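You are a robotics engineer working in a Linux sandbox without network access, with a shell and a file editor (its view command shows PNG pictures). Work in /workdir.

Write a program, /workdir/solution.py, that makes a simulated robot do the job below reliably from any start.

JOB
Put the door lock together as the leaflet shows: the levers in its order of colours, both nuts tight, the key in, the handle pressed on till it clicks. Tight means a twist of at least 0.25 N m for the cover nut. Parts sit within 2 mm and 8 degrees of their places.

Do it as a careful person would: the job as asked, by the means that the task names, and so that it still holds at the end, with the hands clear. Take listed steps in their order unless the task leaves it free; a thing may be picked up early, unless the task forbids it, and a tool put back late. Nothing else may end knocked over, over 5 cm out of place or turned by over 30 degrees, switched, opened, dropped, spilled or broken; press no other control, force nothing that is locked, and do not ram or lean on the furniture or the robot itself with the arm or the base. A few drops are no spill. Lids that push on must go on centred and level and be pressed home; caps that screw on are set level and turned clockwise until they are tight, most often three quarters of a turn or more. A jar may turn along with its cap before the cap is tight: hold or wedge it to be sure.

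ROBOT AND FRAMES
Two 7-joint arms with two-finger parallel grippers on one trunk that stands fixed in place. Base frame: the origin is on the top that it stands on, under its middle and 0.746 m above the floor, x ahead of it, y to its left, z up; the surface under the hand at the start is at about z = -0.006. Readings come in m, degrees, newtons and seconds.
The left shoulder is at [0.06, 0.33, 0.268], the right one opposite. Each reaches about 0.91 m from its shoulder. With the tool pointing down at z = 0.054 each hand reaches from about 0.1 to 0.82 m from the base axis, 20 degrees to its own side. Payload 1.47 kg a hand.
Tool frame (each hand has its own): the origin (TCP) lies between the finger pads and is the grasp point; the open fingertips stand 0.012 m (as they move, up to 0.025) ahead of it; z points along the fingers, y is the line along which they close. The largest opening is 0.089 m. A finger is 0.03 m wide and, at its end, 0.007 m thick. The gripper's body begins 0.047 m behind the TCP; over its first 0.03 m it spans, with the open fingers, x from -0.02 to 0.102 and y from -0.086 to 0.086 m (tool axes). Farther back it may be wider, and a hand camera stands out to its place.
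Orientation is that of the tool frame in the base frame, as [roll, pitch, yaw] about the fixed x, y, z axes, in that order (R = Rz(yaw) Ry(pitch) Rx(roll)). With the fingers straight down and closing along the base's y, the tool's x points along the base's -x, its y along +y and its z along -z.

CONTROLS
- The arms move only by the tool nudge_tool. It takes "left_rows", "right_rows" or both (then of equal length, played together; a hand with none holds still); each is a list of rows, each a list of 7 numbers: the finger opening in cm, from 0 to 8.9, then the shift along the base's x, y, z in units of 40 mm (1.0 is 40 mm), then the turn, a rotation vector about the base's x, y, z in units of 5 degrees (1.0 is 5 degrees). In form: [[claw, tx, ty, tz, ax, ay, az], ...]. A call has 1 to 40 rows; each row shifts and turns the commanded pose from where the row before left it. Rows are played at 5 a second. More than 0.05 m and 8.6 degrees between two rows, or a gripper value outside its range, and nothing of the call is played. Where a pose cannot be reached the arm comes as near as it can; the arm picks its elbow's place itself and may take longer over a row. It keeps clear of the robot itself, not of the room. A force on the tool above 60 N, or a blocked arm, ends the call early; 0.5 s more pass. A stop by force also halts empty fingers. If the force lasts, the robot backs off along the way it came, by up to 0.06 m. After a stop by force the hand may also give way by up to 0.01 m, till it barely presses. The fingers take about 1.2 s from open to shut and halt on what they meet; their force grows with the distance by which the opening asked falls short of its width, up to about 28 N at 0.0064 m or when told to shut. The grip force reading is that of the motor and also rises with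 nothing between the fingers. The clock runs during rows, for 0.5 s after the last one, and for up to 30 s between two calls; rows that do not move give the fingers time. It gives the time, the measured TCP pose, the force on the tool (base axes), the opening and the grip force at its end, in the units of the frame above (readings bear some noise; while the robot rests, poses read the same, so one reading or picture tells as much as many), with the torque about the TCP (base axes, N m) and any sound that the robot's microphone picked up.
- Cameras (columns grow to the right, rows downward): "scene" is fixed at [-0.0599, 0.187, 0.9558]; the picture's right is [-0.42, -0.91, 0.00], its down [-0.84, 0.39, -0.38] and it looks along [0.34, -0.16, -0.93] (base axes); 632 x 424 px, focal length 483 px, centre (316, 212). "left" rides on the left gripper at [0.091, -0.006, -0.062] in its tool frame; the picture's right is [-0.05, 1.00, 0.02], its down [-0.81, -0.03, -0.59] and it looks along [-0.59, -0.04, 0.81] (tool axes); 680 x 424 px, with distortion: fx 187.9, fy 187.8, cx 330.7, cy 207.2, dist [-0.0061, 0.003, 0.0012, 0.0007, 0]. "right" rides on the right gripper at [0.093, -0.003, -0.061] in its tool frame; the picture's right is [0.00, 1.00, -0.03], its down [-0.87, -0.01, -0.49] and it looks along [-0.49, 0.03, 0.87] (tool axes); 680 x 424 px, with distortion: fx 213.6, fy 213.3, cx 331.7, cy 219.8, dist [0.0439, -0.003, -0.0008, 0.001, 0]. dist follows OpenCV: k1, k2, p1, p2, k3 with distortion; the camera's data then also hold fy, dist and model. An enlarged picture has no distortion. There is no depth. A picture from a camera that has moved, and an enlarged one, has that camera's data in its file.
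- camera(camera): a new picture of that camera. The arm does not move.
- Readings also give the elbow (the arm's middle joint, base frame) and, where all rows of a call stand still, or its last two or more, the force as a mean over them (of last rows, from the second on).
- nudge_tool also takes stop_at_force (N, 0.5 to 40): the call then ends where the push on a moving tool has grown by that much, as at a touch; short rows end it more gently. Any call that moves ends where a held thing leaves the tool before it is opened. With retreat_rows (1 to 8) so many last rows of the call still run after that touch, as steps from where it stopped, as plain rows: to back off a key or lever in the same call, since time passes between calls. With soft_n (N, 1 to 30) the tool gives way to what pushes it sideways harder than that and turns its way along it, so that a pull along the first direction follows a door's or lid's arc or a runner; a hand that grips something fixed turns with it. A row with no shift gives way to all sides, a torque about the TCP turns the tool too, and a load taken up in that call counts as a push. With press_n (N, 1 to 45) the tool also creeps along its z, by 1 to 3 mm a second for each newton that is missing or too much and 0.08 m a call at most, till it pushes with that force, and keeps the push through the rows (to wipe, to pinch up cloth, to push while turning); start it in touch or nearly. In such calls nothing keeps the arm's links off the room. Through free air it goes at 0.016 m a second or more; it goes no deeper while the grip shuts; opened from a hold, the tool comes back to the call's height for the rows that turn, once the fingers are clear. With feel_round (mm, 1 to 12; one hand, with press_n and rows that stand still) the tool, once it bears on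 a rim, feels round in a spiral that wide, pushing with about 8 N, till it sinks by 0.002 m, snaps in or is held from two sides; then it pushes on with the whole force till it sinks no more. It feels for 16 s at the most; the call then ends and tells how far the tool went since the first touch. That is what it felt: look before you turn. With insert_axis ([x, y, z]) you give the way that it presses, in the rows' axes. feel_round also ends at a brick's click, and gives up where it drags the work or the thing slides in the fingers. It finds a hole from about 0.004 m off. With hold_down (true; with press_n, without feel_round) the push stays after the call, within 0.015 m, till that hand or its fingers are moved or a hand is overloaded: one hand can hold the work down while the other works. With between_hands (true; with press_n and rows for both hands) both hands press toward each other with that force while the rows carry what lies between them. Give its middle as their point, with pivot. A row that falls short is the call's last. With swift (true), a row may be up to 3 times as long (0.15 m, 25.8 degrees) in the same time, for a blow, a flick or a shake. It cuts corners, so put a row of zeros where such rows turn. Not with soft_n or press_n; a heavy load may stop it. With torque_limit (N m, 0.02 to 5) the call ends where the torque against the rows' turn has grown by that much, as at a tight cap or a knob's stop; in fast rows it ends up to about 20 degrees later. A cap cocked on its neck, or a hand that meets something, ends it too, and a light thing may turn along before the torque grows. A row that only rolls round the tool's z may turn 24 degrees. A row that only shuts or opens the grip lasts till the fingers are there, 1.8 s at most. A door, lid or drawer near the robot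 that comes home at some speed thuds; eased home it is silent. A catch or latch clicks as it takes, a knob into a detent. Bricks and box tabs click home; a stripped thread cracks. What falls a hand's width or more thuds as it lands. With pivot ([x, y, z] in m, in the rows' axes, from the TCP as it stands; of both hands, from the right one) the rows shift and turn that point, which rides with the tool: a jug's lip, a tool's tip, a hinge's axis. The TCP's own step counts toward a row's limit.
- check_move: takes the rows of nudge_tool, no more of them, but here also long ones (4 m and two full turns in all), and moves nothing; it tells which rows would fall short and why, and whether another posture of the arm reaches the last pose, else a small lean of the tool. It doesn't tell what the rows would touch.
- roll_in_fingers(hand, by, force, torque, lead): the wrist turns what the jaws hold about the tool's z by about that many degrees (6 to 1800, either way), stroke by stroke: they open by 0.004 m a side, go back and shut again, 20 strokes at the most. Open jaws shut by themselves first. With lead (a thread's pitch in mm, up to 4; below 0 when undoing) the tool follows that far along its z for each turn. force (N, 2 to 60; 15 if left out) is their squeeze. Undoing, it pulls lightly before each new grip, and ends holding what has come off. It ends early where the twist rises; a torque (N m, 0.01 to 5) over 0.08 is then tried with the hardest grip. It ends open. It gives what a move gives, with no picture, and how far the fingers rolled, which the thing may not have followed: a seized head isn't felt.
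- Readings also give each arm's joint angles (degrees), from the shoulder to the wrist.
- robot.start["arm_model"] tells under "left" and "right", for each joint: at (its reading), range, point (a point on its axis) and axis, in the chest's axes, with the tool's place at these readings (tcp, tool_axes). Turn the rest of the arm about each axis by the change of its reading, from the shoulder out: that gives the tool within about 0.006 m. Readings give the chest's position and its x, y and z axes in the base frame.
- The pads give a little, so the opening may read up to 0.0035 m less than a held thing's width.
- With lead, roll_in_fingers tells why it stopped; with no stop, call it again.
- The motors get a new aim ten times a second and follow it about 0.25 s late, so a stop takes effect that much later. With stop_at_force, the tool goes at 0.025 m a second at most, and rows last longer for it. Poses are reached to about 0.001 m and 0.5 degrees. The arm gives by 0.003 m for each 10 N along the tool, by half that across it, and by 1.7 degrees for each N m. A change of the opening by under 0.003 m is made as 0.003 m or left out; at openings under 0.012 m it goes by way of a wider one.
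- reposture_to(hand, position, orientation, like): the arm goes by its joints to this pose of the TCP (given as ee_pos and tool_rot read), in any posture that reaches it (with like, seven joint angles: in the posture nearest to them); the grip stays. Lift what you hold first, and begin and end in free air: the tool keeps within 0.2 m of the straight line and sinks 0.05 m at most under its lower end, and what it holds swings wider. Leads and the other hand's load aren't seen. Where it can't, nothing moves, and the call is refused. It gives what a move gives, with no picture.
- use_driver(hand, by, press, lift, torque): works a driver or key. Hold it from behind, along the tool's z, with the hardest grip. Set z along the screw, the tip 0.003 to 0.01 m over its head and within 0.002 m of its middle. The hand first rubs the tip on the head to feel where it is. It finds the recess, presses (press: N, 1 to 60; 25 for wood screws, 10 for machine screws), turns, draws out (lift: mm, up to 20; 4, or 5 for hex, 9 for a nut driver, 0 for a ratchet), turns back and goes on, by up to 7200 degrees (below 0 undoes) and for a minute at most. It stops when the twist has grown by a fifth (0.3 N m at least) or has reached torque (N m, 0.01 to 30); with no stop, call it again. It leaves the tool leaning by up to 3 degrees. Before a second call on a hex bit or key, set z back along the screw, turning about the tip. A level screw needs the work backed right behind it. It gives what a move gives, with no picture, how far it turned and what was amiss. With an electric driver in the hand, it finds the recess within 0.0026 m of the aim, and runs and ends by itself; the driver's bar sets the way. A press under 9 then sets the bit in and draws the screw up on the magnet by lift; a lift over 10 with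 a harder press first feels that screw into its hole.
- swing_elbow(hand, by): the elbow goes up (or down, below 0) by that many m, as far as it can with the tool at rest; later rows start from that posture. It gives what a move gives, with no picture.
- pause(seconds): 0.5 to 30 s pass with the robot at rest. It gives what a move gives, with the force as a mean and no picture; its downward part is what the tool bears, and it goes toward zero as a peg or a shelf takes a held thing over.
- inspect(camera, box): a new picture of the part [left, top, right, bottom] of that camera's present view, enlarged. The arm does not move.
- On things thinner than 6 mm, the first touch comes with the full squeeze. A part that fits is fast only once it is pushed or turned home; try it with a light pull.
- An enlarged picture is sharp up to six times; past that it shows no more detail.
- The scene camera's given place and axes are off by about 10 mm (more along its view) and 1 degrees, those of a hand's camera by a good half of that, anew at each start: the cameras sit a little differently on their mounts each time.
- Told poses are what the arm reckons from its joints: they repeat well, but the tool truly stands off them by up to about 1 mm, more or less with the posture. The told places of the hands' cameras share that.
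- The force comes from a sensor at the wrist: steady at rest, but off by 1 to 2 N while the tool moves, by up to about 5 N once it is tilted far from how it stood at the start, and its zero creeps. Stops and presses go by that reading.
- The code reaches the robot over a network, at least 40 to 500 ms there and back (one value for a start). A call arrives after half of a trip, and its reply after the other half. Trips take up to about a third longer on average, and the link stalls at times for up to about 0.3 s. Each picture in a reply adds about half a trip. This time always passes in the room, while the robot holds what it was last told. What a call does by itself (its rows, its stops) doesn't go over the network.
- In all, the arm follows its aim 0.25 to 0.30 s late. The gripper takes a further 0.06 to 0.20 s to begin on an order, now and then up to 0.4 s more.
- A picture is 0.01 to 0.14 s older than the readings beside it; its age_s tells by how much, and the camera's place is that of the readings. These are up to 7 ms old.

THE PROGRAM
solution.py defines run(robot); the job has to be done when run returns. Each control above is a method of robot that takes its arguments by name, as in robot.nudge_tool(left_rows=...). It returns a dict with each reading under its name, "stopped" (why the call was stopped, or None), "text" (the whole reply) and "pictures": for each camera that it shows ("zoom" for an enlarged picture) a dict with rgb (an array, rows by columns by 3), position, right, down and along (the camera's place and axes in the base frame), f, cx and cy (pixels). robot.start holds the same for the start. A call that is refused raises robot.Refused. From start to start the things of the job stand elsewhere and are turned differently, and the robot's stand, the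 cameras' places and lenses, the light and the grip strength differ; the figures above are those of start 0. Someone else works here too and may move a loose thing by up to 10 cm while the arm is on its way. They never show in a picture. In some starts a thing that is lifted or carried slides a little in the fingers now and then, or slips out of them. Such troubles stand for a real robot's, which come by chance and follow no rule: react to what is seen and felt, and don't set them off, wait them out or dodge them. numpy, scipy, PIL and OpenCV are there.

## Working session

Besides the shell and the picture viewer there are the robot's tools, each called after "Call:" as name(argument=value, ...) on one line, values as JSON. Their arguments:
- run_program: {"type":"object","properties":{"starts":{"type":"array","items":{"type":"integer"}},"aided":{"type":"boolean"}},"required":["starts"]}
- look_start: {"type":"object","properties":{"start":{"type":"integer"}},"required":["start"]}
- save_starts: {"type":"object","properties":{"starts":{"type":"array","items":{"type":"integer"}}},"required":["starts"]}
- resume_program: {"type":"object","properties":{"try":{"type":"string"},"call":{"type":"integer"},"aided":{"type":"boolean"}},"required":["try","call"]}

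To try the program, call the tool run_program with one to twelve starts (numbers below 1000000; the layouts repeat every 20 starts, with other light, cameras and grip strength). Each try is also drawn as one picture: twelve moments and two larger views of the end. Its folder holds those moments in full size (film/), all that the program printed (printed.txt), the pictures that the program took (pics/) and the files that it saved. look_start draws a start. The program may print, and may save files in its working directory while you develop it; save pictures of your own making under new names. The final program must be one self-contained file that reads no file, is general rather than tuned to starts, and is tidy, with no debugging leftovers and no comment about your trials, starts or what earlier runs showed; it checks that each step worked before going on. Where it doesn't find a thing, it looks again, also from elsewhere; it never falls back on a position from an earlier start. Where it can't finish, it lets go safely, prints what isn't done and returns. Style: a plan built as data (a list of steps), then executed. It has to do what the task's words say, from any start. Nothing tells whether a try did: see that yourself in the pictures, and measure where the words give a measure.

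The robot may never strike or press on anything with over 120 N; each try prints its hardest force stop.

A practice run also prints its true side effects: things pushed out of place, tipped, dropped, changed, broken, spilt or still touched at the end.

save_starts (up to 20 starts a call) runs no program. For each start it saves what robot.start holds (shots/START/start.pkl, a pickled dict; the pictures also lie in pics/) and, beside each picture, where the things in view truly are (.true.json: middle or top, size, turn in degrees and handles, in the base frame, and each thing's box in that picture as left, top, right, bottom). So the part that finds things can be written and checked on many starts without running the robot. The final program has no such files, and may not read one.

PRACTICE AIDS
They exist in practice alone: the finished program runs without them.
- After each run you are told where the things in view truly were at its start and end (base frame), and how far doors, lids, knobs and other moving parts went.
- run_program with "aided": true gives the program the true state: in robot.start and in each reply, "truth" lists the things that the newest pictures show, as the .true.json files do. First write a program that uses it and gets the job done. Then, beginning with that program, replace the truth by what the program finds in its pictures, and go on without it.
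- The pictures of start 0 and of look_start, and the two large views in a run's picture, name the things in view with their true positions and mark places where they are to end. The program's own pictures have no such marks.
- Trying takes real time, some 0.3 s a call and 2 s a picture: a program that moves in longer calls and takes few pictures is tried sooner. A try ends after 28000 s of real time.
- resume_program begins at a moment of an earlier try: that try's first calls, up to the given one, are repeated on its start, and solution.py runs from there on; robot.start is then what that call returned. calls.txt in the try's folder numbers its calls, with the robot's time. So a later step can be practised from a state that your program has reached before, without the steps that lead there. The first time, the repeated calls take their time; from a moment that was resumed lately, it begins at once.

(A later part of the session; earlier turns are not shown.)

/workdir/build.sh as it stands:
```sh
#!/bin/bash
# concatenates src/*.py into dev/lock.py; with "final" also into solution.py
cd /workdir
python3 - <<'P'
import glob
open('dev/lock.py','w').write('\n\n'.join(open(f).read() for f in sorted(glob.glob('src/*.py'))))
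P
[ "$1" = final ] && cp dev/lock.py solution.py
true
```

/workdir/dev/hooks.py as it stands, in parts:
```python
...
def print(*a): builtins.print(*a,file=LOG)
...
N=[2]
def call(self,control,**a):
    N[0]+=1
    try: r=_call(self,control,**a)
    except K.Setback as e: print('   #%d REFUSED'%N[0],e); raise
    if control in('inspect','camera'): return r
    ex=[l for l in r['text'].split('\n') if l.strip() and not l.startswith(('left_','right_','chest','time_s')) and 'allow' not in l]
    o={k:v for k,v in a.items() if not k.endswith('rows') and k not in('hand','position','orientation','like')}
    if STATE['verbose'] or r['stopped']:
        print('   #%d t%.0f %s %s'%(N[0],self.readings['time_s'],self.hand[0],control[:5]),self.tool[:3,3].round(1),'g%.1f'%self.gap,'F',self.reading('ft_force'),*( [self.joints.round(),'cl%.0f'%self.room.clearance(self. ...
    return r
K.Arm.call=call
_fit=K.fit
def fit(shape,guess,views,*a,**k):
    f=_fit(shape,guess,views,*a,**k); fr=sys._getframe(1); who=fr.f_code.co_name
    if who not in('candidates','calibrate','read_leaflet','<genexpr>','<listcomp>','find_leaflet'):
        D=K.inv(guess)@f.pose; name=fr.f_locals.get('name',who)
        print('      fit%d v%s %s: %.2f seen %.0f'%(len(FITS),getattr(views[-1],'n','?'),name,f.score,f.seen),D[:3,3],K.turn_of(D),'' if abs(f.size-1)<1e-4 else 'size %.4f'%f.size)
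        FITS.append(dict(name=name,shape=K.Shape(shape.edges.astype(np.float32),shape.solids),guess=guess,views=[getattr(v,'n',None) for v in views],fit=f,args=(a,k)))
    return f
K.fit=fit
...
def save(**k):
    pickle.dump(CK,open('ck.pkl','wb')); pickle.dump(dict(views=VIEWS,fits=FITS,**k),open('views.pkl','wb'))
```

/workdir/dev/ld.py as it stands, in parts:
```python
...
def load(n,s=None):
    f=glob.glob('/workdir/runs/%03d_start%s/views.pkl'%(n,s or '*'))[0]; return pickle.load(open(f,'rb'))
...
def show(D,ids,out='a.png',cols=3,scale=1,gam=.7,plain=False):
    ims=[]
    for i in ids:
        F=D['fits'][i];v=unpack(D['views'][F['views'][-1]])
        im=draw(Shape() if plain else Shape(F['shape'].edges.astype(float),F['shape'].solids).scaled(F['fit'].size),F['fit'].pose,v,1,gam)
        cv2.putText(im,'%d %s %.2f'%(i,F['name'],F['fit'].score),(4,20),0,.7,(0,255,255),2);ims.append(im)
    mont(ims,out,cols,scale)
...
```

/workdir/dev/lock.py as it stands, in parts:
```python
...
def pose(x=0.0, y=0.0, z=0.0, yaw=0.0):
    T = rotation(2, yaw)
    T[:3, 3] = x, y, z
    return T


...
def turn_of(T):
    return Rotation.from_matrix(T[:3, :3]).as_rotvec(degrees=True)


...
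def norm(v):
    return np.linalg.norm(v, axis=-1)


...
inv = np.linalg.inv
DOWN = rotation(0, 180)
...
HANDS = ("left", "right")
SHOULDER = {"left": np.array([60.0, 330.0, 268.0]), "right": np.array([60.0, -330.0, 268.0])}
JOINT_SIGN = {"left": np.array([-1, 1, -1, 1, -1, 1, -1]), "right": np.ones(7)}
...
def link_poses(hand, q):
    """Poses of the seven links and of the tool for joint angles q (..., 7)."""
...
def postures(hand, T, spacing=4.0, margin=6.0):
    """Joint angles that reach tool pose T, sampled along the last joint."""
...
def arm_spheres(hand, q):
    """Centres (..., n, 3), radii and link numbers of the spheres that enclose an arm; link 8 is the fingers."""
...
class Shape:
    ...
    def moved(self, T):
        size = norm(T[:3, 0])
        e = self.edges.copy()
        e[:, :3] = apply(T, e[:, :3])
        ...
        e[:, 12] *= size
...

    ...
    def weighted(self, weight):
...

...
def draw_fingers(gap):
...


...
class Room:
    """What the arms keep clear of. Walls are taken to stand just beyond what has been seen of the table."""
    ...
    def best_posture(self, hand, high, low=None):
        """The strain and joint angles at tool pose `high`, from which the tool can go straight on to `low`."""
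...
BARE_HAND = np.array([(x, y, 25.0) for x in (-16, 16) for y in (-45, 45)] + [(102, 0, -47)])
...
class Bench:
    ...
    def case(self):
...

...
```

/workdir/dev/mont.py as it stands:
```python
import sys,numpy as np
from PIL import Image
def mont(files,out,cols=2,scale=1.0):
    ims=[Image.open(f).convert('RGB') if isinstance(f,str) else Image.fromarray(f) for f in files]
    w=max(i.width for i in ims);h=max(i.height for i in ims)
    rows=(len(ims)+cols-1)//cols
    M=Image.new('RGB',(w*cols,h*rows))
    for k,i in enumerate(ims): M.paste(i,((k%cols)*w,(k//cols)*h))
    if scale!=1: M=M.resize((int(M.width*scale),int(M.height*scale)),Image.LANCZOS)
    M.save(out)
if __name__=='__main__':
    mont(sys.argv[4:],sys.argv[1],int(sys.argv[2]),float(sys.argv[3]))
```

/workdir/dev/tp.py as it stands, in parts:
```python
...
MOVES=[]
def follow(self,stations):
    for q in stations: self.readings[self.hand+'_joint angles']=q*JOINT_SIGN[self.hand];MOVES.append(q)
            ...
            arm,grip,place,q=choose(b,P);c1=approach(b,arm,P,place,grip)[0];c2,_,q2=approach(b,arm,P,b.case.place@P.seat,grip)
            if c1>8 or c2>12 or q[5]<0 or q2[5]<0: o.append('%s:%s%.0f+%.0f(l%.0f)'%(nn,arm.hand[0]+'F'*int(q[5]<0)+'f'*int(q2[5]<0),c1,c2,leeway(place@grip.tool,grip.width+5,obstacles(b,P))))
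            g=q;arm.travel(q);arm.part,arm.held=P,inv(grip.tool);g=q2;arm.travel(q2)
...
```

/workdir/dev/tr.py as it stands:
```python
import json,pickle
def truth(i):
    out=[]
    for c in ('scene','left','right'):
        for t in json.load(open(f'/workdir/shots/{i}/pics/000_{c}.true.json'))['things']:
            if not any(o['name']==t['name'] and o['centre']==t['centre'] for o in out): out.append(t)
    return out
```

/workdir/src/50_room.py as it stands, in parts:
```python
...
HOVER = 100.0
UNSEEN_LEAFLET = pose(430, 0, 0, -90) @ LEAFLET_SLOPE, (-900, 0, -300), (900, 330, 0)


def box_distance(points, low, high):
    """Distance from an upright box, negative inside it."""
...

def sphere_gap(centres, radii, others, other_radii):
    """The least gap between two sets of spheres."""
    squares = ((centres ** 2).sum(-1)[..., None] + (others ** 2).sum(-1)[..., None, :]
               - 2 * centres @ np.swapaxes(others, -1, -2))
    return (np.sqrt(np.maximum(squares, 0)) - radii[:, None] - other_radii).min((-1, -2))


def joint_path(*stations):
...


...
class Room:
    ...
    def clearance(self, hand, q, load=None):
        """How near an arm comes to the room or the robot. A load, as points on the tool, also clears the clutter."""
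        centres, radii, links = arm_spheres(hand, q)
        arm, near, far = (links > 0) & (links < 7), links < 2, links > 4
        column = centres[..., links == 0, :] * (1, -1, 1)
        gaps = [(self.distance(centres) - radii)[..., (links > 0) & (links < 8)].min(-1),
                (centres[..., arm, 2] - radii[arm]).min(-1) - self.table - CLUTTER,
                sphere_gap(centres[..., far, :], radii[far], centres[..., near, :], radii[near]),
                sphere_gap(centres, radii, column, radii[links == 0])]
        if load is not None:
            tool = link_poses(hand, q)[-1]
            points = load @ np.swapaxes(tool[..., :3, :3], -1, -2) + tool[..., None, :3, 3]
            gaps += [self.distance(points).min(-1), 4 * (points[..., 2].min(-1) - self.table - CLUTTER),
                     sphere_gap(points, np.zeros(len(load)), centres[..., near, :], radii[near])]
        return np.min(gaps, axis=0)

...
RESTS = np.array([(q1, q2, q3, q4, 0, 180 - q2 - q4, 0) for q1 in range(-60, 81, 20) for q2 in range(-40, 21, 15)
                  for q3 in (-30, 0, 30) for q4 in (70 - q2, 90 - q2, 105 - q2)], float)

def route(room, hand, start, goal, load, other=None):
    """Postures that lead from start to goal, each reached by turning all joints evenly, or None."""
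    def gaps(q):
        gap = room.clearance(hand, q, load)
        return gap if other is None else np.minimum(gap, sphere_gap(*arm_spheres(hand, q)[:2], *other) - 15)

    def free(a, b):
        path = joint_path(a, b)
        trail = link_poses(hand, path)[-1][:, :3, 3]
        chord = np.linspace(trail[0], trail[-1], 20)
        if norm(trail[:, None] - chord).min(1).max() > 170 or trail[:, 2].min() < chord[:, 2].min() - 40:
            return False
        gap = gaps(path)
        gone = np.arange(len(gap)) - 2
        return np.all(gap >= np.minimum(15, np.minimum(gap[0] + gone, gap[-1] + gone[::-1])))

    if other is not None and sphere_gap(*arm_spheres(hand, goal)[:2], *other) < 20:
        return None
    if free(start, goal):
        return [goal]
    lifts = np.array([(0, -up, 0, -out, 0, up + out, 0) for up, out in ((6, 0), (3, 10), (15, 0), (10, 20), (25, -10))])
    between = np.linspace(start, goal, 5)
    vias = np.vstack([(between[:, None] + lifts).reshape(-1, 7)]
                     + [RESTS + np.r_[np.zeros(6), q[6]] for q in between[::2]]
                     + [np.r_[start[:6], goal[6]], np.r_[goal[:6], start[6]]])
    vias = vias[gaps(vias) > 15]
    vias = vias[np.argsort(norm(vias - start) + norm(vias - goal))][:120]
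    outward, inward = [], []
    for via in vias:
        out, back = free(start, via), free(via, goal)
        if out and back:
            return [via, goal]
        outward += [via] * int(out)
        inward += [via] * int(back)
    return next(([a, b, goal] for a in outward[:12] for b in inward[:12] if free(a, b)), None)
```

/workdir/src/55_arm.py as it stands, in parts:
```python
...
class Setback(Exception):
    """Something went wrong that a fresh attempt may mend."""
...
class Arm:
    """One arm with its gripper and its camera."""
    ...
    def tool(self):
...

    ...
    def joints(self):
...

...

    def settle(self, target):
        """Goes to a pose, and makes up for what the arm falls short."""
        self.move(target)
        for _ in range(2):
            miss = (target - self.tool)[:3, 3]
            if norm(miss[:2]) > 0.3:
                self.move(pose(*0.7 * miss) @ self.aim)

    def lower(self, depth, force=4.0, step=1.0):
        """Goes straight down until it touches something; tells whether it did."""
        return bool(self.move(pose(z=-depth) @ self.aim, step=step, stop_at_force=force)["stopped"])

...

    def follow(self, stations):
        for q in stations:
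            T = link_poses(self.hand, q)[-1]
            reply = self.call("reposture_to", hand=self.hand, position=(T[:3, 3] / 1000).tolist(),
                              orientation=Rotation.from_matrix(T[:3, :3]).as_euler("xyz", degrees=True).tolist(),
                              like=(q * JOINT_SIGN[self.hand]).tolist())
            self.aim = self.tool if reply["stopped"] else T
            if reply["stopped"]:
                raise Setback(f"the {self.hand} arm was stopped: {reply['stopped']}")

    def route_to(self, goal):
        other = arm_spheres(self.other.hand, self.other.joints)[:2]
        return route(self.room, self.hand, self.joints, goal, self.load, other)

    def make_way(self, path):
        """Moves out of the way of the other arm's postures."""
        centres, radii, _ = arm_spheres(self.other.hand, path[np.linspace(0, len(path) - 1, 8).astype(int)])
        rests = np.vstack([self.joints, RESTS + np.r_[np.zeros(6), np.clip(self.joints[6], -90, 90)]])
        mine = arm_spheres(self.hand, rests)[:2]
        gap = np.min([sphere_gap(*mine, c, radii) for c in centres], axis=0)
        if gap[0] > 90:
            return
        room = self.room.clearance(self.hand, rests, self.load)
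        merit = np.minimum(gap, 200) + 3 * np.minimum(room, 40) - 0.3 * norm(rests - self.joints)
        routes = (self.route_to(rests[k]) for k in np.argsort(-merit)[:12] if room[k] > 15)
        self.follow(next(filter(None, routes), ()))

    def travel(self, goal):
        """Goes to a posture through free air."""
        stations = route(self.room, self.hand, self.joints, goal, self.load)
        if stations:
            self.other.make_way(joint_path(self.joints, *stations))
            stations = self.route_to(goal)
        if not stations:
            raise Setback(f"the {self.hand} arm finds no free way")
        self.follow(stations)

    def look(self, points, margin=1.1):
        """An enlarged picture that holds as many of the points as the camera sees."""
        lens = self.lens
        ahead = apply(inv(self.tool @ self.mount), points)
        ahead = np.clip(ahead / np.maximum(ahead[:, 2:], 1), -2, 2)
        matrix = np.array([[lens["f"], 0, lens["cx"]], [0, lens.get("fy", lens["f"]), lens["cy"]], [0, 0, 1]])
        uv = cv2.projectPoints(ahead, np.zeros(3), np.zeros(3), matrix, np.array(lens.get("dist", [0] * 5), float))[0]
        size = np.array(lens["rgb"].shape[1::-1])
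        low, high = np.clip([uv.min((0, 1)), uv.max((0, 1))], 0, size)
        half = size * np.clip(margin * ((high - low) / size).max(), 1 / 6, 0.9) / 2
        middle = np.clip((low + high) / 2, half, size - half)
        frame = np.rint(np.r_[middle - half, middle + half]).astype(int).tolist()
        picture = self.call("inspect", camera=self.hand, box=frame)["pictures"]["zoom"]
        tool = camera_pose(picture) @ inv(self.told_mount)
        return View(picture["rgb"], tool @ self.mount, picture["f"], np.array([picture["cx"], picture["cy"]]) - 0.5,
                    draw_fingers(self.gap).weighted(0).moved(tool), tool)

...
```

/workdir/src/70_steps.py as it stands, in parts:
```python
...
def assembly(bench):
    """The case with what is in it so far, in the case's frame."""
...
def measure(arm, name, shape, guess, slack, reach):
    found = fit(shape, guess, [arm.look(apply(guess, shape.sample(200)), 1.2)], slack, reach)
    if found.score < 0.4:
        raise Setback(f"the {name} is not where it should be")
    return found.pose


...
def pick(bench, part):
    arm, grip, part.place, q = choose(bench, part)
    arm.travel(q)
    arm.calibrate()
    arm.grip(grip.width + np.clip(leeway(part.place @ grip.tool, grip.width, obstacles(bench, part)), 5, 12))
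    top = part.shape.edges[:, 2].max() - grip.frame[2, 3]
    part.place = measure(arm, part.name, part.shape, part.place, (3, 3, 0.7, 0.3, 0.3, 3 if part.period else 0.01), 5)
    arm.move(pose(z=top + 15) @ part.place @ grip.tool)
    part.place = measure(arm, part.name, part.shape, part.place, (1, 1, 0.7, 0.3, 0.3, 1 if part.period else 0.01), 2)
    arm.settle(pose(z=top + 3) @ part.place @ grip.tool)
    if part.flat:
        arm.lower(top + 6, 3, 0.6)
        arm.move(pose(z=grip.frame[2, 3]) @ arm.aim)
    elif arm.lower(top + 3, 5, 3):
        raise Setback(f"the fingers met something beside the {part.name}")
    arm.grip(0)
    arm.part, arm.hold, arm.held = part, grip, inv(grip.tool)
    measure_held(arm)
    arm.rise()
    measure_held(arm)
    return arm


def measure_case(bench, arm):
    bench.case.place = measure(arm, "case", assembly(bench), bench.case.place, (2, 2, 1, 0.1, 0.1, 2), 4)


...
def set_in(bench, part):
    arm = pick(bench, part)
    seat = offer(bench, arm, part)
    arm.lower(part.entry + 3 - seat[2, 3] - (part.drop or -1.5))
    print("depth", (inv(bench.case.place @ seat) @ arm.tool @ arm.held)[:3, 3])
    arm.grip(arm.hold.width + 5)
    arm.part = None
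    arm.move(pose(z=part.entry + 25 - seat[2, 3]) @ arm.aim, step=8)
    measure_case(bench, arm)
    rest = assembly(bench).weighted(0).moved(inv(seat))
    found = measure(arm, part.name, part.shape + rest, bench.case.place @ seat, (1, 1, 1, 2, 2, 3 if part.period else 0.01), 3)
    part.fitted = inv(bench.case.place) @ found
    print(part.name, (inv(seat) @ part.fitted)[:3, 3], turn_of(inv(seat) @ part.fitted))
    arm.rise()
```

```bash
cd /workdir && python3 - <<'E'
p='src/50_room.py';s=open(p).read()
a=s.index('    lifts = np.array')
s=s[:a]+'''    lifts = np.array([(0, -up, 0, -out, 0, up + out, 0) for up, out in ((6, 0), (3, 10), (15, 0), (10, 20), (25, -10))])
    lifted = (np.linspace(start, goal, 5)[:, None] + lifts).reshape(-1, 7)
    scatter = np.random.default_rng(0).normal(size=(24, *lifted.shape)) * np.linspace(5, 40, 24)[:, None, None]
    vias = np.vstack([lifted, np.r_[start[:6], goal[6]], np.r_[goal[:6], start[6]], *(lifted + scatter)])
    trees = [[start]], [[goal]]
    for via in vias[gaps(vias) > 15]:
        nearest = [sorted(tree, key=lambda way: 40 * len(way) + norm(way[-1] - via))[:3] for tree in trees]
        out, back = ways = [next((way + [via] for way in some if free(way[-1], via)), None) for some in nearest]
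        if out and back:
            return out[1:] + back[-2::-1]
        for tree, way in zip(trees, ways):
            tree += [way] if way else []
    return None
'''
open(p,'w').write(s)
p='src/55_arm.py';s=open(p).read()
a=s.index('    def make_way');b=s.index('    def look')
s=s[:a]+'''    def make_way(self, path):
        """Withdraws to its own side, out of the way of the other arm's postures."""
        centres, radii, _ = arm_spheres(self.other.hand, path[np.linspace(0, len(path) - 1, 12).astype(int)])
        rests = np.vstack([self.joints, RESTS + np.r_[np.zeros(6), np.clip(self.joints[6], -90, 90)]])
        mine = arm_spheres(self.hand, rests)[:2]
        gap = np.min([sphere_gap(*mine, c, radii) for c in centres], axis=0)
        aside = (mine[0][..., 1] * np.sign(SHOULDER[self.hand][1])).min(-1)
        if gap[0] > 90:
            return
        room = self.room.clearance(self.hand, rests, self.load)
        merit = np.minimum(gap, 200) + 3 * np.minimum(room, 40) + 2 * np.minimum(aside, 200) - norm(rests - rests[0]) / 4
        routes = (self.route_to(rests[k]) for k in np.argsort(-merit[1:])[:12] + 1 if room[k] > 15)
        self.follow(next(filter(None, routes), ()))

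    def travel(self, goal):
        """Goes to a posture through free air."""
        stations = route(self.room, self.hand, self.joints, goal, self.load)
        if stations:
            self.other.make_way(joint_path(self.joints, *stations))
            stations = self.route_to(goal)
        if not stations:
            raise Setback(f"the {self.hand} arm finds no free way")
        self.follow(stations)

'''+s[b:]
open(p,'w').write(s)
E
./build.sh; cd dev; export OMP_NUM_THREADS=1; sed -i 's/if c1>8 or c2>12 or q\[5\]<0 or q2\[5\]<0:/if c1>9 or c2>12:/' tp.py
(python3 tp.py $(seq 20 29) > o1.txt &  python3 tp.py $(seq 30 39) > o2.txt; wait); cat o1.txt o2.txt | grep -v '^ *$'
```

```text
20 13s 57 moves spar:NOHAND 
   covr:NOWAY l solo=True [-20 -10  30 115   0  75 -90]->[-78  22   0 104   0  52 -72] other [-20 -40  30 130   0  90  90]
   sect:NOWAY r solo=True [-20 -40  30 130   0  90  90]->[ 91  21  -7 104   3  53 124] other [-40 -25  30 130   0  75  28]
   keyy:NOWAY l solo=True [-40 -25  30 130   0  75  28]->[-55  32  -4  80   2  66 -36] other [-20 -40  30 130   0  90  90]
21 14s 58 moves sprg:l168+5(l-8) 
   keyy:NOWAY l solo=True [-68  -3   5 138   0  45  28]->[-62  38   0  70   0  70 -60] other [-40 -40  30 110   0 110 -24]
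22 11s 41 moves
23 12s 48 moves 
   sprg:NOWAY l solo=True [  0 -10   0 115   0  75 -44]->[ -72   48   10   63   -8   68 -136] other [-20 -40  30 130   0  90  72]
   covr:NOWAY l solo=True [  0 -10  30 115   0  75  48]->[ -77   15   -1  113    0   50 -100] other [-20 -40  30 145   0  75  60]
   keyy:NOWAY l solo=True [-66  -7   3 140   0  46  12]->[-66  36   4  73  -3  69 -48] other [-20 -25  30 130   0  75  60]
   spie:NOWAY l solo=True [-66  -7   3 140   0  46  12]->[-57  27  -1  88   1  63  56] other [-20 -40  30 130   0  90  60]
24 11s 56 moves latt:NOHAND
25 12s 58 moves sprg:l194+7(l-8)
26 12s 63 moves 
   sprg:NOWAY l solo=True [  0 -10  30 115   0  75  90]->[ -70   41    6   75   -5   63 -132] other [-20 -25  30 130   0  75  90]
   keyy:NOWAY l solo=True [-20 -10  30 115   0  75 -84]->[-65  32   4  81  -2  66 -44] other [-40 -40  30 110   0 110 -24]
   hane:NOWAY l solo=True [  0 -10  30  80   0 110 -72]->[ -63   56   -2   42    1   80 -124] other [-40 -40  30 110   0 110 -40]
27 11s 72 moves
28 10s 71 moves sprg:rf10+10(l-2)
29 13s 51 moves 
   keyy:NOWAY l solo=True [-48 -11 -18 143  -4  46 -60]->[-62  44   2  59  -1  75 -32] other [-20 -40  30 130   0  90  90]
   spie:NOWAY l solo=True [-48 -11 -18 143  -4  46 -60]->[-57  34  -1  77   1  67  60] other [-20 -40  30 130   0  90  90]
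30 12s 45 moves 
   folr:NOWAY r solo=True [-40 -25  30  95   0 110 -89]->[ 78  17   6 110  -2  52  16] other [-40 -10  30 115   0  75 -44]
   covr:NOWAY l solo=True [  0 -10  30 115   0  75  48]->[-65  30  -6  92   3  57 112] other [-20 -40  30 145   0  75  60]
   keyy:NOWAY l solo=True [-67  -2  -5 136   0  45 -48]->[-64  46  -2  56   1  76 -60] other [-20 -25  30 130   0  75  60]
   spie:NOWAY l solo=True [-67  -2  -5 136   0  45 -48]->[-66  34   5  78  -3  66  48] other [-20 -25  30 130   0  75  60]
31 11s 55 moves
32 11s 51 moves
33 12s 57 moves folr:NOHAND
34 10s 50 moves
35 12s 48 moves folr:NOHAND sprg:l350+6(l-10) 
   keyy:NOWAY l solo=True [-65   3  -3 129   0  46   0]->[-56  36  -2  74   1  68 -52] other [-20 -40  30 145   0  75  52]
   spie:NOWAY l solo=True [-65   3  -3 129   0  46   0]->[-57  28   2  89  -1  62  56] other [-20 -40  30 130   0  90  52]
36 11s 70 moves
37 11s 50 moves 
   keyy:NOWAY l solo=True [-70  -4   5 138   0  46  16]->[-52  33  -3  79   2  67 124] other [-20 -40  30 130   0  90  90]
   hane:NOWAY l solo=True [ -5 -18 -44 148 -17  46  60]->[-55  60   1  36  -1  82  36] other [-20 -40  30 130   0  90  90]
38 11s 54 moves 
   folr:NOWAY r solo=True [-39 -24  29  94   0 110 -89]->[100  21 -15 103   6  55 164] other [-60 -40  30 110   0 110 -68]
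   keyy:NOWAY l solo=True [-79 -20   0 152   0  47 -60]->[-66  20   7  98  -2  61 -68] other [-20 -40  30 130   0  90  76]
39 12s 61 moves 
   keyy:NOWAY l solo=True [-20 -25  30 130   0  75 -80]->[-61  39   0  68   0  71 -68] other [-40 -40  30 110   0 110   4]
   spie:NOWAY l solo=True [-20 -25  30 130   0  75 -80]->[-58  28  -3  88   1  63 -68] other [-40 -40  30 110   0 110   4]
```

```bash
cd /workdir && python3 - <<'E'
p='src/50_room.py';s=open(p).read()
a=s.index('RESTS =');b=s.index('def route')
s=s[:a]+'''RESTS = np.array([(q1, q2, q3, slope - q2, 0, 180 - slope, 0) for q1 in range(-60, 81, 20) for q2 in range(-40, 21, 15)
                  for q3 in range(-60, 61, 30) for slope in (45, 65, 85, 105)], float)


'''+s[b:]
s=s.replace('''def sphere_gap(centres, radii, others, other_radii):
    """The least gap between two sets of spheres."""''','''def sphere_gap(centres, radii, others, other_radii, axis=(-1, -2)):
    """The least gap between two sets of spheres; with axis -1, for each of the first set."""''').replace("other_radii).min((-1, -2))","other_radii).min(axis)")
open(p,'w').write(s)
p='src/55_arm.py';s=open(p).read()
a=s.index('        mine = arm_spheres(self.hand, rests)');b=s.index('        routes = (self')
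s=s[:a]+'''        mine, sizes, links = arm_spheres(self.hand, rests)
        gaps = np.min([sphere_gap(mine, sizes, c, radii, -1) for c in centres], axis=0)[:, links > 0]
        if gaps[0].min() > 90:
            return
        aside = (mine[:, links > 4, 1] * np.sign(SHOULDER[self.hand][1])).min(-1)
        room = self.room.clearance(self.hand, rests, self.load)
        merit = (3 * np.minimum(room, 40) + np.minimum(aside, 200) - norm(rests - rests[0]) / 4
                 - 200 * np.exp(-gaps / 50).sum(1))
'''+s[b:]
open(p,'w').write(s)
E
./build.sh; cd dev; export OMP_NUM_THREADS=1; 
(python3 tp.py $(seq 20 29) > o1.txt &  python3 tp.py $(seq 30 39) > o2.txt; wait); cat o1.txt o2.txt | grep -v '^ *$'
```

```text
20 24s 62 moves spar:NOHAND 
   covr:NOWAY l solo=True [-60 -40  60  85   0 135 -90]->[-78  22   0 104   0  52 -72] other [ 16 -17  39 149  15  45  92]
21 27s 52 moves sprg:l168+5(l-8) 
   sprg:NOWAY l solo=True [-60 -40  60  85   0 135 -40]->[ -71   61   22   42  -20   78 -148] other [ 73   6 -17 125   2  48 -20]
22 18s 41 moves
23 25s 65 moves 
   covr:NOWAY l solo=True [-20 -40  60  85   0 135  48]->[ -77   15   -1  113    0   50 -100] other [ 58   0   0 135   0  45  60]
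24 20s 51 moves latt:NOHAND 
   firt:NOWAY r solo=False [ 80 -10  60  55   0 135  52]->[78 47  3 62 -2 69 60] other [-59  -3   5 138   0  44  32]
25 20s 54 moves sprg:l194+7(l-8)
26 30s 74 moves 
   covr:NOWAY l solo=True [-40 -40  60  85   0 135  12]->[-73  22  -3 104   1  53 -84] other [ 14 -18  47 148  18  46   4]
27 26s 95 moves
28 21s 76 moves sprg:rf10+10(l-2)
29 24s 60 moves
30 24s 68 moves 
   covr:NOWAY l solo=True [-20 -40  60  85   0 135  48]->[-65  30  -6  92   3  57 112] other [ 23 -16  37 148  13  44  60]
31 22s 77 moves
32 20s 47 moves
33 29s 53 moves folr:NOHAND 
   keyy:NOWAY l solo=True [-60 -40 -60  85   0 135  36]->[-52  33  -4  79   2  66 -76] other [ 65   3  -9 130   0  46   0]
   spie:NOWAY l solo=True [-60 -40 -60  85   0 135  36]->[-60  23   6  97  -2  59  32] other [ 65   3  -9 130   0  46   0]
34 21s 53 moves
35 25s 51 moves folr:NOHAND sprg:l350+6(l-10) 
   rose:NOWAY r solo=False [ 80 -10  60  55   0 135  52]->[64 51  1 58  0 70 24] other [-41 -10 -13 138  -2  51 -44]
36 24s 83 moves
37 21s 49 moves
38 25s 55 moves 
   folr:NOWAY r solo=True [-39 -24  29  94   0 110 -89]->[100  21 -15 103   6  55 164] other [-60 -40  60  85   0 135 -68]
   firt:NOWAY r solo=False [ 80 -10  60  55   0 135 -16]->[58 45  1 64 -1 69 -4] other [-66 -27  -3 159  -2  47 -64]
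39 31s 63 moves 
   keyy:NOWAY l solo=True [-40 -40  60  85   0 135 -80]->[-61  39   0  68   0  71 -68] other [ 25 -12  34 144   9  46   4]
```

```bash
cd /workdir/dev; export OMP_NUM_THREADS=1; python3 - <<'E'
from tp import *
R=Room()
for hand,other,pts in (('right','left',[(170,-210),(410,-250),(300,-200),(470,-230),(250,-330),(330,-150)]),('left','right',[(150,250),(400,250),(300,300)])):
    Q=[R2 for p in pts for h in range(0,360,90) for z in (170,300) for R2 in [Room(blocks={}).best_posture(other,pose(*p,z,h)@DOWN)[1]] if R2 is not None]
    c,r,_=arm_spheres(other,np.array(Q))
    C=np.array([(q1,q2,q3,s-q2,0,180-s,q7) for q1 in range(-60,61,10) for q2 in (-40,-30,-20) for q3 in range(-60,61,10) for s in (75,) for q7 in (-90,0,90)],float)
    C=C[R.clearance(hand,C,BARE_HAND)>25]
    m,s,l=arm_spheres(hand,C);k=l>1
    g=np.min([sphere_gap(m[:,k],s[k],x,r) for x in c],axis=0);ext=(np.abs(m[...,1])+s).max(1)
    sc=g-np.maximum(ext-480,0)-.2*np.abs(C[:,[0,2,6]]).sum(1)
    for i in np.argsort(-sc)[:4]: print(hand,C[i],'%.0f'%g[i],'%.0f'%ext[i],link_poses(hand,C[i])[-1][:3,3])
E
```

```text
right [-20. -30.  20. 105.   0. 105.   0.] -17 408 [ 351.99 -310.41  454.27]
right [-40. -20.  30.  95.   0. 105. -90.] 3 414 [ 404.47 -366.15  460.24]
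right [-20. -30.  20. 105.   0. 105. -90.] -8 408 [ 351.99 -310.41  454.27]
right [-20. -30.  20. 105.   0. 105.  90.] -8 412 [ 351.99 -310.41  454.27]
left [-60. -30. -60. 105.   0. 105.  90.] 87 465 [-131.35   62.48  378.25]
left [ 10. -20.   0.  95.   0. 105.   0.] 31 479 [390.79 388.33 477.99]
left [  0. -20.  10.  95.   0. 105.   0.] 41 504 [390.36 397.28 475.98]
left [ 20. -20. -10.  95.   0. 105.   0.] 20 464 [393.45 379.77 475.98]
```

```bash
cd /workdir/dev; export OMP_NUM_THREADS=1; python3 - <<'E'
from tp import *
R=Room()
for hand,other,pts in (('right','left',[(170,-210),(410,-250),(300,-200),(470,-230),(330,-150)]),('left','right',[(150,250),(400,250),(300,300)])):
    Q=[R2 for p in pts for h in range(0,360,90) for z in (170,300) for R2 in [Room(blocks={}).best_posture(other,pose(*p,z,h)@DOWN)[1]] if R2 is not None]
    c,r,_=arm_spheres(other,np.array(Q))
    for s in (35,45,55,65):
      C=np.array([(q1,q2,q3,s-q2,0,180-s,q7) for q1 in range(-40,41,10) for q2 in (-60,-50,-40,-30,-20) for q3 in range(-60,61,10) for q7 in (0,)],float)
      C=C[R.clearance(hand,C,BARE_HAND)>25]
      m,sz,l=arm_spheres(hand,C);k=l>1
      g=np.min([sphere_gap(m[:,k],sz[k],x,r) for x in c],axis=0);ext=(np.abs(m[...,1])+sz).max(1)
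      sc=g-np.maximum(ext-480,0)-.2*np.abs(C[:,[0,2,6]]).sum(1)
      for i in np.argsort(-sc)[:2]: print(hand,C[i],'%.0f'%g[i],'%.0f'%ext[i],link_poses(hand,C[i])[-1][:3,3],R.clearance(hand,C[i]))
E
```

```text
right [-20. -60.   0.  95.   0. 145.   0.] 49 407 [  42.59 -323.66  538.18] 32.654469782039826
right [-30. -60.   0.  95.   0. 145.   0.] 41 400 [  43.95 -320.74  538.18] 39.63350143735789
right [-40. -30.  20.  75.   0. 135.   0.] 27 421 [ 239.34 -344.    588.96] 25.018282590273714
right [-40. -50.  10.  95.   0. 135.   0.] 6 414 [ 142.78 -340.47  543.71] 30.09954648520136
right [-20. -40.  10.  95.   0. 125.   0.] 22 418 [ 228.64 -335.94  536.4 ] 26.72307564062305
right [-40. -50.  20. 105.   0. 125.   0.] 16 404 [ 203.04 -332.52  497.53] 44.59620835844527
right [-40. -30.  30.  95.   0. 115.   0.] 12 411 [ 333.24 -335.49  493.21] 37.877992348316354
right [-20. -60.  10. 125.   0. 115.   0.] 1 419 [ 189.1 -339.7  425.5] 26.53551352632809
left [-40. -50. -60.  85.   0. 145.   0.] 144 483 [-124.11  205.55  480.26] 72.65969093014016
left [-40. -40. -60.  75.   0. 145.   0.] 126 461 [-116.83  181.22  519.93] 59.77987932119319
left [-10. -20.  10.  65.   0. 135.   0.] 72 480 [274.38 348.12 609.82] 140.0
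left [  0. -20.   0.  65.   0. 135.   0.] 65 462 [272.51 330.   611.47] 140.0
left [  0. -20.   0.  75.   0. 125.   0.] 59 462 [321.23 330.   574.42] 140.0
left [-10. -20.   0.  75.   0. 125.   0.] 59 470 [317.26 284.64 574.42] 140.0
left [ 10. -20.   0.  85.   0. 115.   0.] 45 473 [358.18 382.58 529.47] 140.0
left [ 20. -20. -10.  85.   0. 115.   0.] 40 455 [361.71 370.71 527.53] 140.0
```

```bash
cd /workdir && python3 - <<'E'
p='src/50_room.py';s=open(p).read()
a=s.index('RESTS =');b=s.index('def route')
s=s[:a]+s[b:]
s=s.replace('''(900, 330, 0)
''','''(900, 330, 0)
HOME = {"left": np.array([5.0, -20, 0, 70, 0, 130, 0]), "right": np.array([-40.0, -35, 20, 80, 0, 135, 0])}
PARKED = {hand: arm_spheres(other, HOME[other])[:2] for hand, other in (HANDS, HANDS[::-1])}
''',1)
s=s.replace('''        column = centres[..., links == 0, :] * (1, -1, 1)
''','').replace("sphere_gap(centres, radii, column, radii[links == 0])","sphere_gap(centres, radii, *PARKED[hand])")
s=s.replace("*other) - 15)","*other))").replace("*other) < 20:","*other) < 0:")
open(p,'w').write(s)
p='src/55_arm.py';s=open(p).read()
a=s.index('    def follow');b=s.index('    def look')
s=s[:a]+'''    def follow(self, stations):
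        for q in stations:
            T = link_poses(self.hand, q)[-1]
            reply = self.call("reposture_to", hand=self.hand, position=(T[:3, 3] / 1000).tolist(),
                              orientation=Rotation.from_matrix(T[:3, :3]).as_euler("xyz", degrees=True).tolist(),
                              like=(q * JOINT_SIGN[self.hand]).tolist())
            self.aim = self.tool if reply["stopped"] else T
            if reply["stopped"]:
                raise Setback(f"the {self.hand} arm was stopped: {reply['stopped']}")

    def go(self, goal):
        """Goes to a posture through free air."""
        other = arm_spheres(self.other.hand, self.other.joints)[:2]
        stations = route(self.room, self.hand, self.joints, goal, self.load, other)
        if not stations:
            raise Setback(f"the {self.hand} arm finds no free way")
        self.follow(stations)

    def travel(self, goal):
        """Goes to a posture once the other arm is out of the way."""
        other = self.other
        if norm(other.joints - HOME[other.hand]) > 20:
            other.go(HOME[other.hand])
        self.go(goal)

'''+s[b:]
a=s.index('    def settle');b=s.index('    def lower')
s=s[:a]+s[b:]
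s=s.replace('''                    draw_fingers(self.gap).weighted(0).moved(tool), tool)''','''                    draw_fingers(self.gap).weighted(0).moved(tool), tool)''')
open(p,'w').write(s)
p='src/70_steps.py';s=open(p).read()
s=s.replace("arm.settle(","arm.move(")
s=s.replace("(1, 1, 1, 2, 2, 3 if part.period else 0.01), 3)","(0.7, 0.7, 0.4, 0.2, 0.2, 1 if part.period else 0.01), 2)")
s=s.replace('''    bench.case.place = measure(arm, "case", assembly(bench), bench''','''    shape = assembly(bench)
    if arm.part:
        shape += arm.part.shape.weighted(0).moved(inv(bench.case.place) @ arm.tool @ arm.held)
    bench.case.place = measure(arm, "case", shape, bench''')
s=s.replace("found.score < 0.4:","found.score < 0.3:")
open(p,'w').write(s)
p='dev/hooks.py';s=open(p).read()
s=s.replace("K.Arm.call=call\n","""K.Arm.call=call
_move=K.Arm.move
MISS=[]
def move(self,*t,**k):
    r=_move(self,*t,**k)
    if not r['stopped']: MISS.append((N[0],*(self.tool-t[-1])[:3,3],*K.turn_of(self.tool@K.inv(t[-1]))))
    return r
K.Arm.move=move
""").replace("fits=FITS,","fits=FITS,miss=MISS,").replace("' '.join(ex)[:500]","' '.join(ex).replace(': the force on the tool changed by as much as was asked; the commanded pose now lies on the row\\'s line, as far along as the tool got',' TOUCH')[:500]")
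open(p,'w').write(s)
E
./build.sh; cd dev; export OMP_NUM_THREADS=1; 
(python3 tp.py $(seq 20 29) > o1.txt &  python3 tp.py $(seq 30 39) > o2.txt; wait); cat o1.txt o2.txt | grep -v '^ *$'
```

```text
20 10s 52 moves spar:NOHAND covr:rF10+2(l20) sect:lF9+0(l20)
21 12s 53 moves sprg:l168+5(l-8)
22 9s 41 moves
23 12s 59 moves
24 11s 52 moves latt:NOHAND
25 10s 48 moves sprg:l194+7(l-8)
26 12s 64 moves
27 9s 78 moves
28 10s 72 moves sprg:rf10+10(l-2)
29 12s 52 moves
30 11s 52 moves
31 9s 53 moves
32 10s 42 moves
33 10s 45 moves folr:NOHAND
34 9s 41 moves
35 10s 46 moves folr:NOHAND sprg:l350+6(l-10)
36 10s 75 moves
37 10s 49 moves
38 11s 52 moves folr:lF11+3(l20)
39 11s 64 moves
```

Call:
run_program(starts=[31], aided=true)

```text
start 31: the program crashed; ended at 144 s after 89 calls; force stops 0; side effects: none; picture: runs/012_start31/film.png
truly, at the start (base frame, m): lock case middle [0.33, -0.294, 0.019], turned -68.0 degrees; red lock lever middle [0.312, -0.144, 0.016], turned 126.0 degrees; yellow lock lever middle [0.354, -0.117, 0.016], turned 121.0 degrees; green lock lever middle [0.458, -0.074, 0.016], turned -87.0 degrees; blue lock lever middle [0.408, -0.097, 0.016], turned 124.0 degrees; latch bolt middle [0.448, -0.26, 0.009], turned -88.0 degrees; dead bolt middle [0.531, -0.261, 0.009], turned -72.0 degrees; brass follower middle [0.484, -0.002, 0.012], turned -71.0 degrees; nylon spacer middle [0.294, 0.033, 0.002], turned -82.0 degrees; handle rose middle [0.371, -0.021, 0.003], turned -114.0 degrees; lock cover middle [0.378, -0.527, 0.022], turned 106.0 degrees; square spindle middle [0.476, -0.432, 0.031], turned -174.0 degrees; door key middle [0.485, -0.484, 0.039], turned -79.0 degrees; coil spring middle [0.485, -0.564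, 0.026], turned 120.0 degrees; cover nut middle [0.541, -0.009, 0.009], turned 118.0 degrees; cover nut middle [0.258, -0.017, 0.009], turned 62.0 degrees
truly, at the end (base frame, m): lock case middle [0.329, -0.295, 0.019], turned -69.0 degrees; red lock lever middle [0.312, -0.144, 0.016], turned 126.0 degrees; yellow lock lever middle [0.354, -0.117, 0.016], turned 121.0 degrees; green lock lever middle [0.458, -0.074, 0.016], turned -87.0 degrees; blue lock lever middle [0.408, -0.097, 0.016], turned 124.0 degrees; latch bolt middle [0.361, -0.292, 0.012], turned -69.0 degrees; dead bolt middle [0.531, -0.261, 0.009], turned -72.0 degrees; brass follower middle [0.426, 0.067, 0.012], turned -70.0 degrees; nylon spacer middle [0.294, 0.033, 0.002], turned -82.0 degrees; handle rose middle [0.371, -0.021, 0.003], turned -114.0 degrees; lock cover middle [0.378, -0.527, 0.022], turned 106.0 degrees; square spindle middle [0.476, -0.432, 0.031], turned -174.0 degrees; door key middle [0.485, -0.484, 0.039], turned -79.0 degrees; coil spring middle [0.485, -0.564, 0.026], turned 120.0 degrees; cover nut middle [0.541, -0.009, 0.009], turned 118.0 degrees; cover nut middle [0.258, -0.017, 0.009], turned 62.0 degrees
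Traceback (most recent call last):
  File "solution.py", line 11, in run
    set_in(b,b.parts[n])
    ~~~~~~^^^^^^^^^^^^^^
  File "/workdir/dev/lock.py", line 1332, in set_in
    arm = pick(bench, part)
  File "/workdir/dev/lock.py", line 1297, in pick
    part.place = measure(arm, part.name, part.shape, part.place, (1, 1, 0.7, 0.3, 0.3, 1 if part.period else 0.01), 2)
                 ~~~~~~~^^^^^^^^^^^^^^^^^^^^^^^^^^^^^^^^^^^^^^^^^^^^^^^^^^^^^^^^^^^^^^^^^^^^^^^^^^^^^^^^^^^^^^^^^^^^^^
  File "/workdir/dev/lock.py", line 1277, in measure
    raise Setback(f"the {name} is not where it should be")
lock.Setback: the follower is not where it should be
```

```bash
cd /workdir; sed -n '/PRINT depth/,$p' runs/012*/log.txt | cut -c1-200 | head -30; grep -h cand runs/011*/log.txt runs/012*/log.txt | cut -c1-90
```

```text
PRINT depth [-0.   -0.01 22.95]
   #77 t125 r nudge [ 382.3 -348.7   59.8] g33.6 F [-0.1 -0.2 -0.1]  
   #78 t127 r nudge [ 381.6 -348.7  106.1] g33.6 F [-0.2 -0.1 -0.1]  
      fit12 v42 case: 0.73 seen 1387 [-0.1  -0.68  0.03] [ 0.05  0.06 -0.67] 
      fit13 v43 latch bolt: 0.58 seen 166 [-1.95  0.01 -0.02] [ 0.   -0.07 -0.07] 
PRINT latch bolt [-1.95  0.01 -0.02] [ 0.   -0.07 -0.07]
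   #81 t129 r nudge [ 382.4 -348.7  112.5] g33.6 F [-0.2  0.   0. ]  
   #82 t130 r nudge [ 381.7 -348.6  125.6] g33.6 F [ 0.   0.  -0.1]  
== follower call 82 cpu 37
   #83 t133 r repos [ 219.9 -331.6  578.2] g33.6 F [0.1 0.  0. ] [-38. -35.  20.  80.  -1. 135.   1.] cl135  
   #84 t135 l repos [214.2 345.7 632.3] g88.8 F [ 0.  -0.1  0.1] [  4. -23.   1.  60.   0. 143.   0.] cl135  
   #85 t139 l repos [478.   -5.5 145.6] g88.8 F [ 0.1 -0.2  0.2] [-33.  18.  -7. 109.   3.  54.  32.] cl61  
   #86 t141 l nudge [478.   -5.5 145.6] g29.7 F [ 0.  -0.1  0.2]  
      fit14 v44 follower: 0.86 seen 240 [-0.69  0.17 -0.06] [0.04 0.03 1.42] 
   #88 t143 l nudge [478.   -4.9  64.1] g29.7 F [0.1 0.  0.4]  
      fit15 v45 follower: 0.12 seen 233 [ 0.71  0.36 -0.29] [-0.02  0.02 -0.17] 
   cand  0.70(315,49,-90) 0.33(315,49,89) 0.29(305,-180,99) 0.22(306,-180,-80) 0.22(469,-1
   cand stand 0.72(459,-188,-78) 0.47(461,-197,-78) 0.41(443,-191,-78) 0.39(470,-186,101) 
   cand cover 0.89(305,-179,99) 0.50(305,-179,-80) 0.40(317,-177,-80) 0.37(304,-168,99) 0.
   cand latch bolt 0.73(423,-12,-96) 0.46(258,9,-90) 0.41(372,93,88) 0.40(572,-41,97) 0.38
   cand dead bolt 0.75(485,72,-87) 0.35(162,498,-32) 0.34(170,492,-32) 0.33(178,487,-32) 0
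   cand red lever 0.93(332,228,124) 0.89(252,236,-60) 0.86(234,167,129) 0.78(154,168,-54) 
   cand yellow lever 0.93(332,228,124) 0.89(252,236,-60) 0.78(154,168,-54) 0.34(351,464,-1
   cand green lever 0.89(252,236,-60) 0.78(154,168,-54) 0.34(351,464,-162) 0.34(189,162,35
   cand blue lever 0.78(154,168,-54) 0.34(351,464,-162) 0.34(189,162,35) 0.33(123,527,-33)
   cand rose 0.70(467,306,0) 0.28(591,-9,0) 0.24(242,195,0) 0.24(289,234,0) 0.24(190,172,0
   cand follower 0.73(207,380,-118) 0.55(207,380,55) 0.52(207,380,-29) 0.49(207,380,152) 0
   cand first nut 0.85(388,400,0) 0.84(450,254,0) 0.56(573,206,0) 0.46(610,43,0) 0.39(412,
   cand second nut 0.84(450,254,0) 0.56(573,206,0) 0.46(610,43,0) 0.39(412,315,0) 0.32(619
   cand spacer 0.82(415,317,0) 0.50(591,-9,0) 0.47(632,24,0) 0.38(606,-156,0) 0.37(626,234
   cand handle 0.65(510,-219,-81) 0.48(510,-216,-81) 0.46(511,-225,-81) 0.44(509,-210,-81)
   cand spring 0.56(467,-230,-66) 0.55(465,-224,-66) 0.50(469,-233,-64) 0.43(463,-218,-65)
   cand key 0.64(439,-177,-78) 0.54(436,-177,-78) 0.36(437,-171,-81) 0.35(438,-181,-76) 0.
   cand spindle 0.55(428,-126,-67) 0.43(431,-132,-67) 0.23(435,-125,-77) 0.18(422,-125,-78
   cand  0.69(330,-297,-67) 0.26(280,390,96) 0.25(333,-299,112) 0.24(278,417,-81) 0.22(268
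   cand stand 0.66(504,-495,-79) 0.43(502,-486,-79) 0.40(500,-495,-79) 0.39(515,-493,100) 
   cand cover 0.92(378,-527,106) 0.50(378,-527,-73) 0.38(409,149,179) 0.36(409,149,0) 0.34
   cand latch bolt 0.74(450,-304,-87) 0.42(588,-204,92) 0.39(590,-273,92) 0.38(591,-299,92
   cand dead bolt 0.76(538,-280,-72) 0.30(570,-487,101) 0.28(525,-241,107) 0.27(570,-479,1
   cand red lever 0.88(325,-163,126) 0.86(421,-116,124) 0.83(366,-137,120) 0.79(457,-54,-8
   cand yellow lever 0.86(421,-116,124) 0.83(366,-137,120) 0.79(457,-54,-86) 0.36(457,154,
   cand green lever 0.86(421,-116,124) 0.79(457,-54,-86) 0.36(457,154,178) 0.34(237,208,-1
   cand blue lever 0.86(421,-116,124) 0.36(457,154,178) 0.34(237,208,-137) 0.33(620,-193,-
   cand rose 0.59(371,-22,0) 0.26(434,-85,0) 0.23(454,201,0) 0.21(415,179,0) 0.21(486,-6,0
   cand follower 0.71(477,-6,-72) 0.48(477,-6,111) 0.48(477,-6,18) 0.45(477,-6,-168) 0.36(
   cand first nut 0.79(542,-10,0) 0.71(258,-19,0) 0.38(625,-167,0) 0.32(295,31,0) 0.30(633
   cand second nut 0.71(258,-19,0) 0.38(625,-167,0) 0.32(295,31,0) 0.30(633,-474,0) 0.29(6
   cand spacer 0.87(294,31,0) 0.49(616,-533,0) 0.42(627,-188,0) 0.32(376,213,0) 0.28(629,-
   cand handle 0.72(554,-566,-72) 0.58(553,-563,-72) 0.51(556,-571,-72) 0.50(552,-562,-79)
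   cand spring 0.52(483,-565,-62) 0.50(486,-568,-57) 0.42(481,-561,-61) 0.41(490,-573,-55)
   cand key 0.67(483,-484,-80) 0.41(488,-484,-81) 0.28(485,-479,-81) 0.27(487,-488,-81) 0.
   cand spindle 0.53(475,-434,-89) 0.27(481,-433,-80) 0.21(477,-438,-80) 0.15(477,-429,-10
```

```bash
cd /workdir && sed -n '/== latch/,/PRINT depth/p' runs/012*/log.txt | cut -c1-200 | tail -22; cd dev; python3 -c "
from ld import *
D=load(12);show(D,[7,10,11,12,13,14]);M=np.array(D['miss']);print(M.mean(0),M.std(0))"
```

```text
== latch bolt call 56 cpu 36
   #57 t101 r repos [ 449.5 -319.2  140.3] g88.8 F [ 0.2 -0.1 -0.2] [  4.  -8.  -3. 141.  -1.  47.   0.] cl114  
   #58 t103 r nudge [ 449.8 -319.2  140.3] g41.1 F [ 0.1 -0.2 -0.2]  
      fit4 v34 latch bolt: 0.83 seen 229 [-0.58 -0.36  0.15] [ 0.02  0.05 -0.35] 
   #60 t105 r nudge [ 449.2 -318.9   58.3] g40.8 F [ 0.1 -0.2  0. ]  
      fit5 v35 latch bolt: 0.79 seen 235 [ 0.39  0.13 -0.56] [ 0.06 -0.3   0.04] 
   #62 t106 r nudge [ 449.4 -319.    45.9] g41.1 F [-0.2  0.1  0.1]  
   #63 t108 r nudge [ 449.5 -318.9   35.1] g40.8 F [-0.1 -0.1  0. ] {'stop_at_force': 5} 
   #64 t110 r nudge [ 449.5 -318.9   35.3] g29.1 F [ 0.  -0.2 -0.1]  
      fit6 v36 latch bolt: 0.78 seen 233 [-0.35  0.1   0.07] [-0.11 -0.52  0.08] 
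   #66 t112 r nudge [ 449.1 -319.1   69.5] g29.1 F [-0.1 -0.2 -1.6]  
   #67 t114 r nudge [ 448.8 -319.1  135.3] g29.1 F [ 0.  -0.1 -1.5]  
      fit7 v37 latch bolt: 0.78 seen 233 [ 0.56  0.14 -0.06] [-0.11 -0.03  0.1 ] 
   #69 t116 r repos [ 382.8 -348.9  140.4] g29.1 F [ 0.   0.  -1.4] [  1. -21.  -4. 153.  -2.  48. -24.] cl135  
      fit8 v38 case: 0.76 seen 1175 [-1.31  0.02 -0.5 ] [ 0.12  0.08 -0.38] 
      fit9 v39 latch bolt: 0.78 seen 233 [ 0.08  0.17 -0.05] [-0.08  0.05  0.09] 
   #72 t119 r nudge [ 381.7 -348.3   83.5] g29.1 F [-0.2 -0.3 -1.6]  
      fit10 v40 case: 0.73 seen 1048 [ 0.48 -0.22 -0.19] [0.06 0.05 0.02] 
      fit11 v41 latch bolt: 0.77 seen 213 [-0.01 -0.14  0.16] [ 0.19  0.02 -0.04] 
   #75 t121 r nudge [ 381.7 -348.7   61. ] g29.1 F [ 0.   0.  -1.4]  
   #76 t123 r nudge [ 382.2 -348.7   59.9] g29.1 F [ 0.  -0.2 -1.3] {'stop_at_force': 4.0} stopped in row 5 (right hand) TOUCH
PRINT depth [-0.   -0.01 22.95]
[57.59 -0.12  0.01 -0.07  0.03 -0.08  0.06] [21.1   0.31  0.19  0.37  0.09  0.11  0.12]
```

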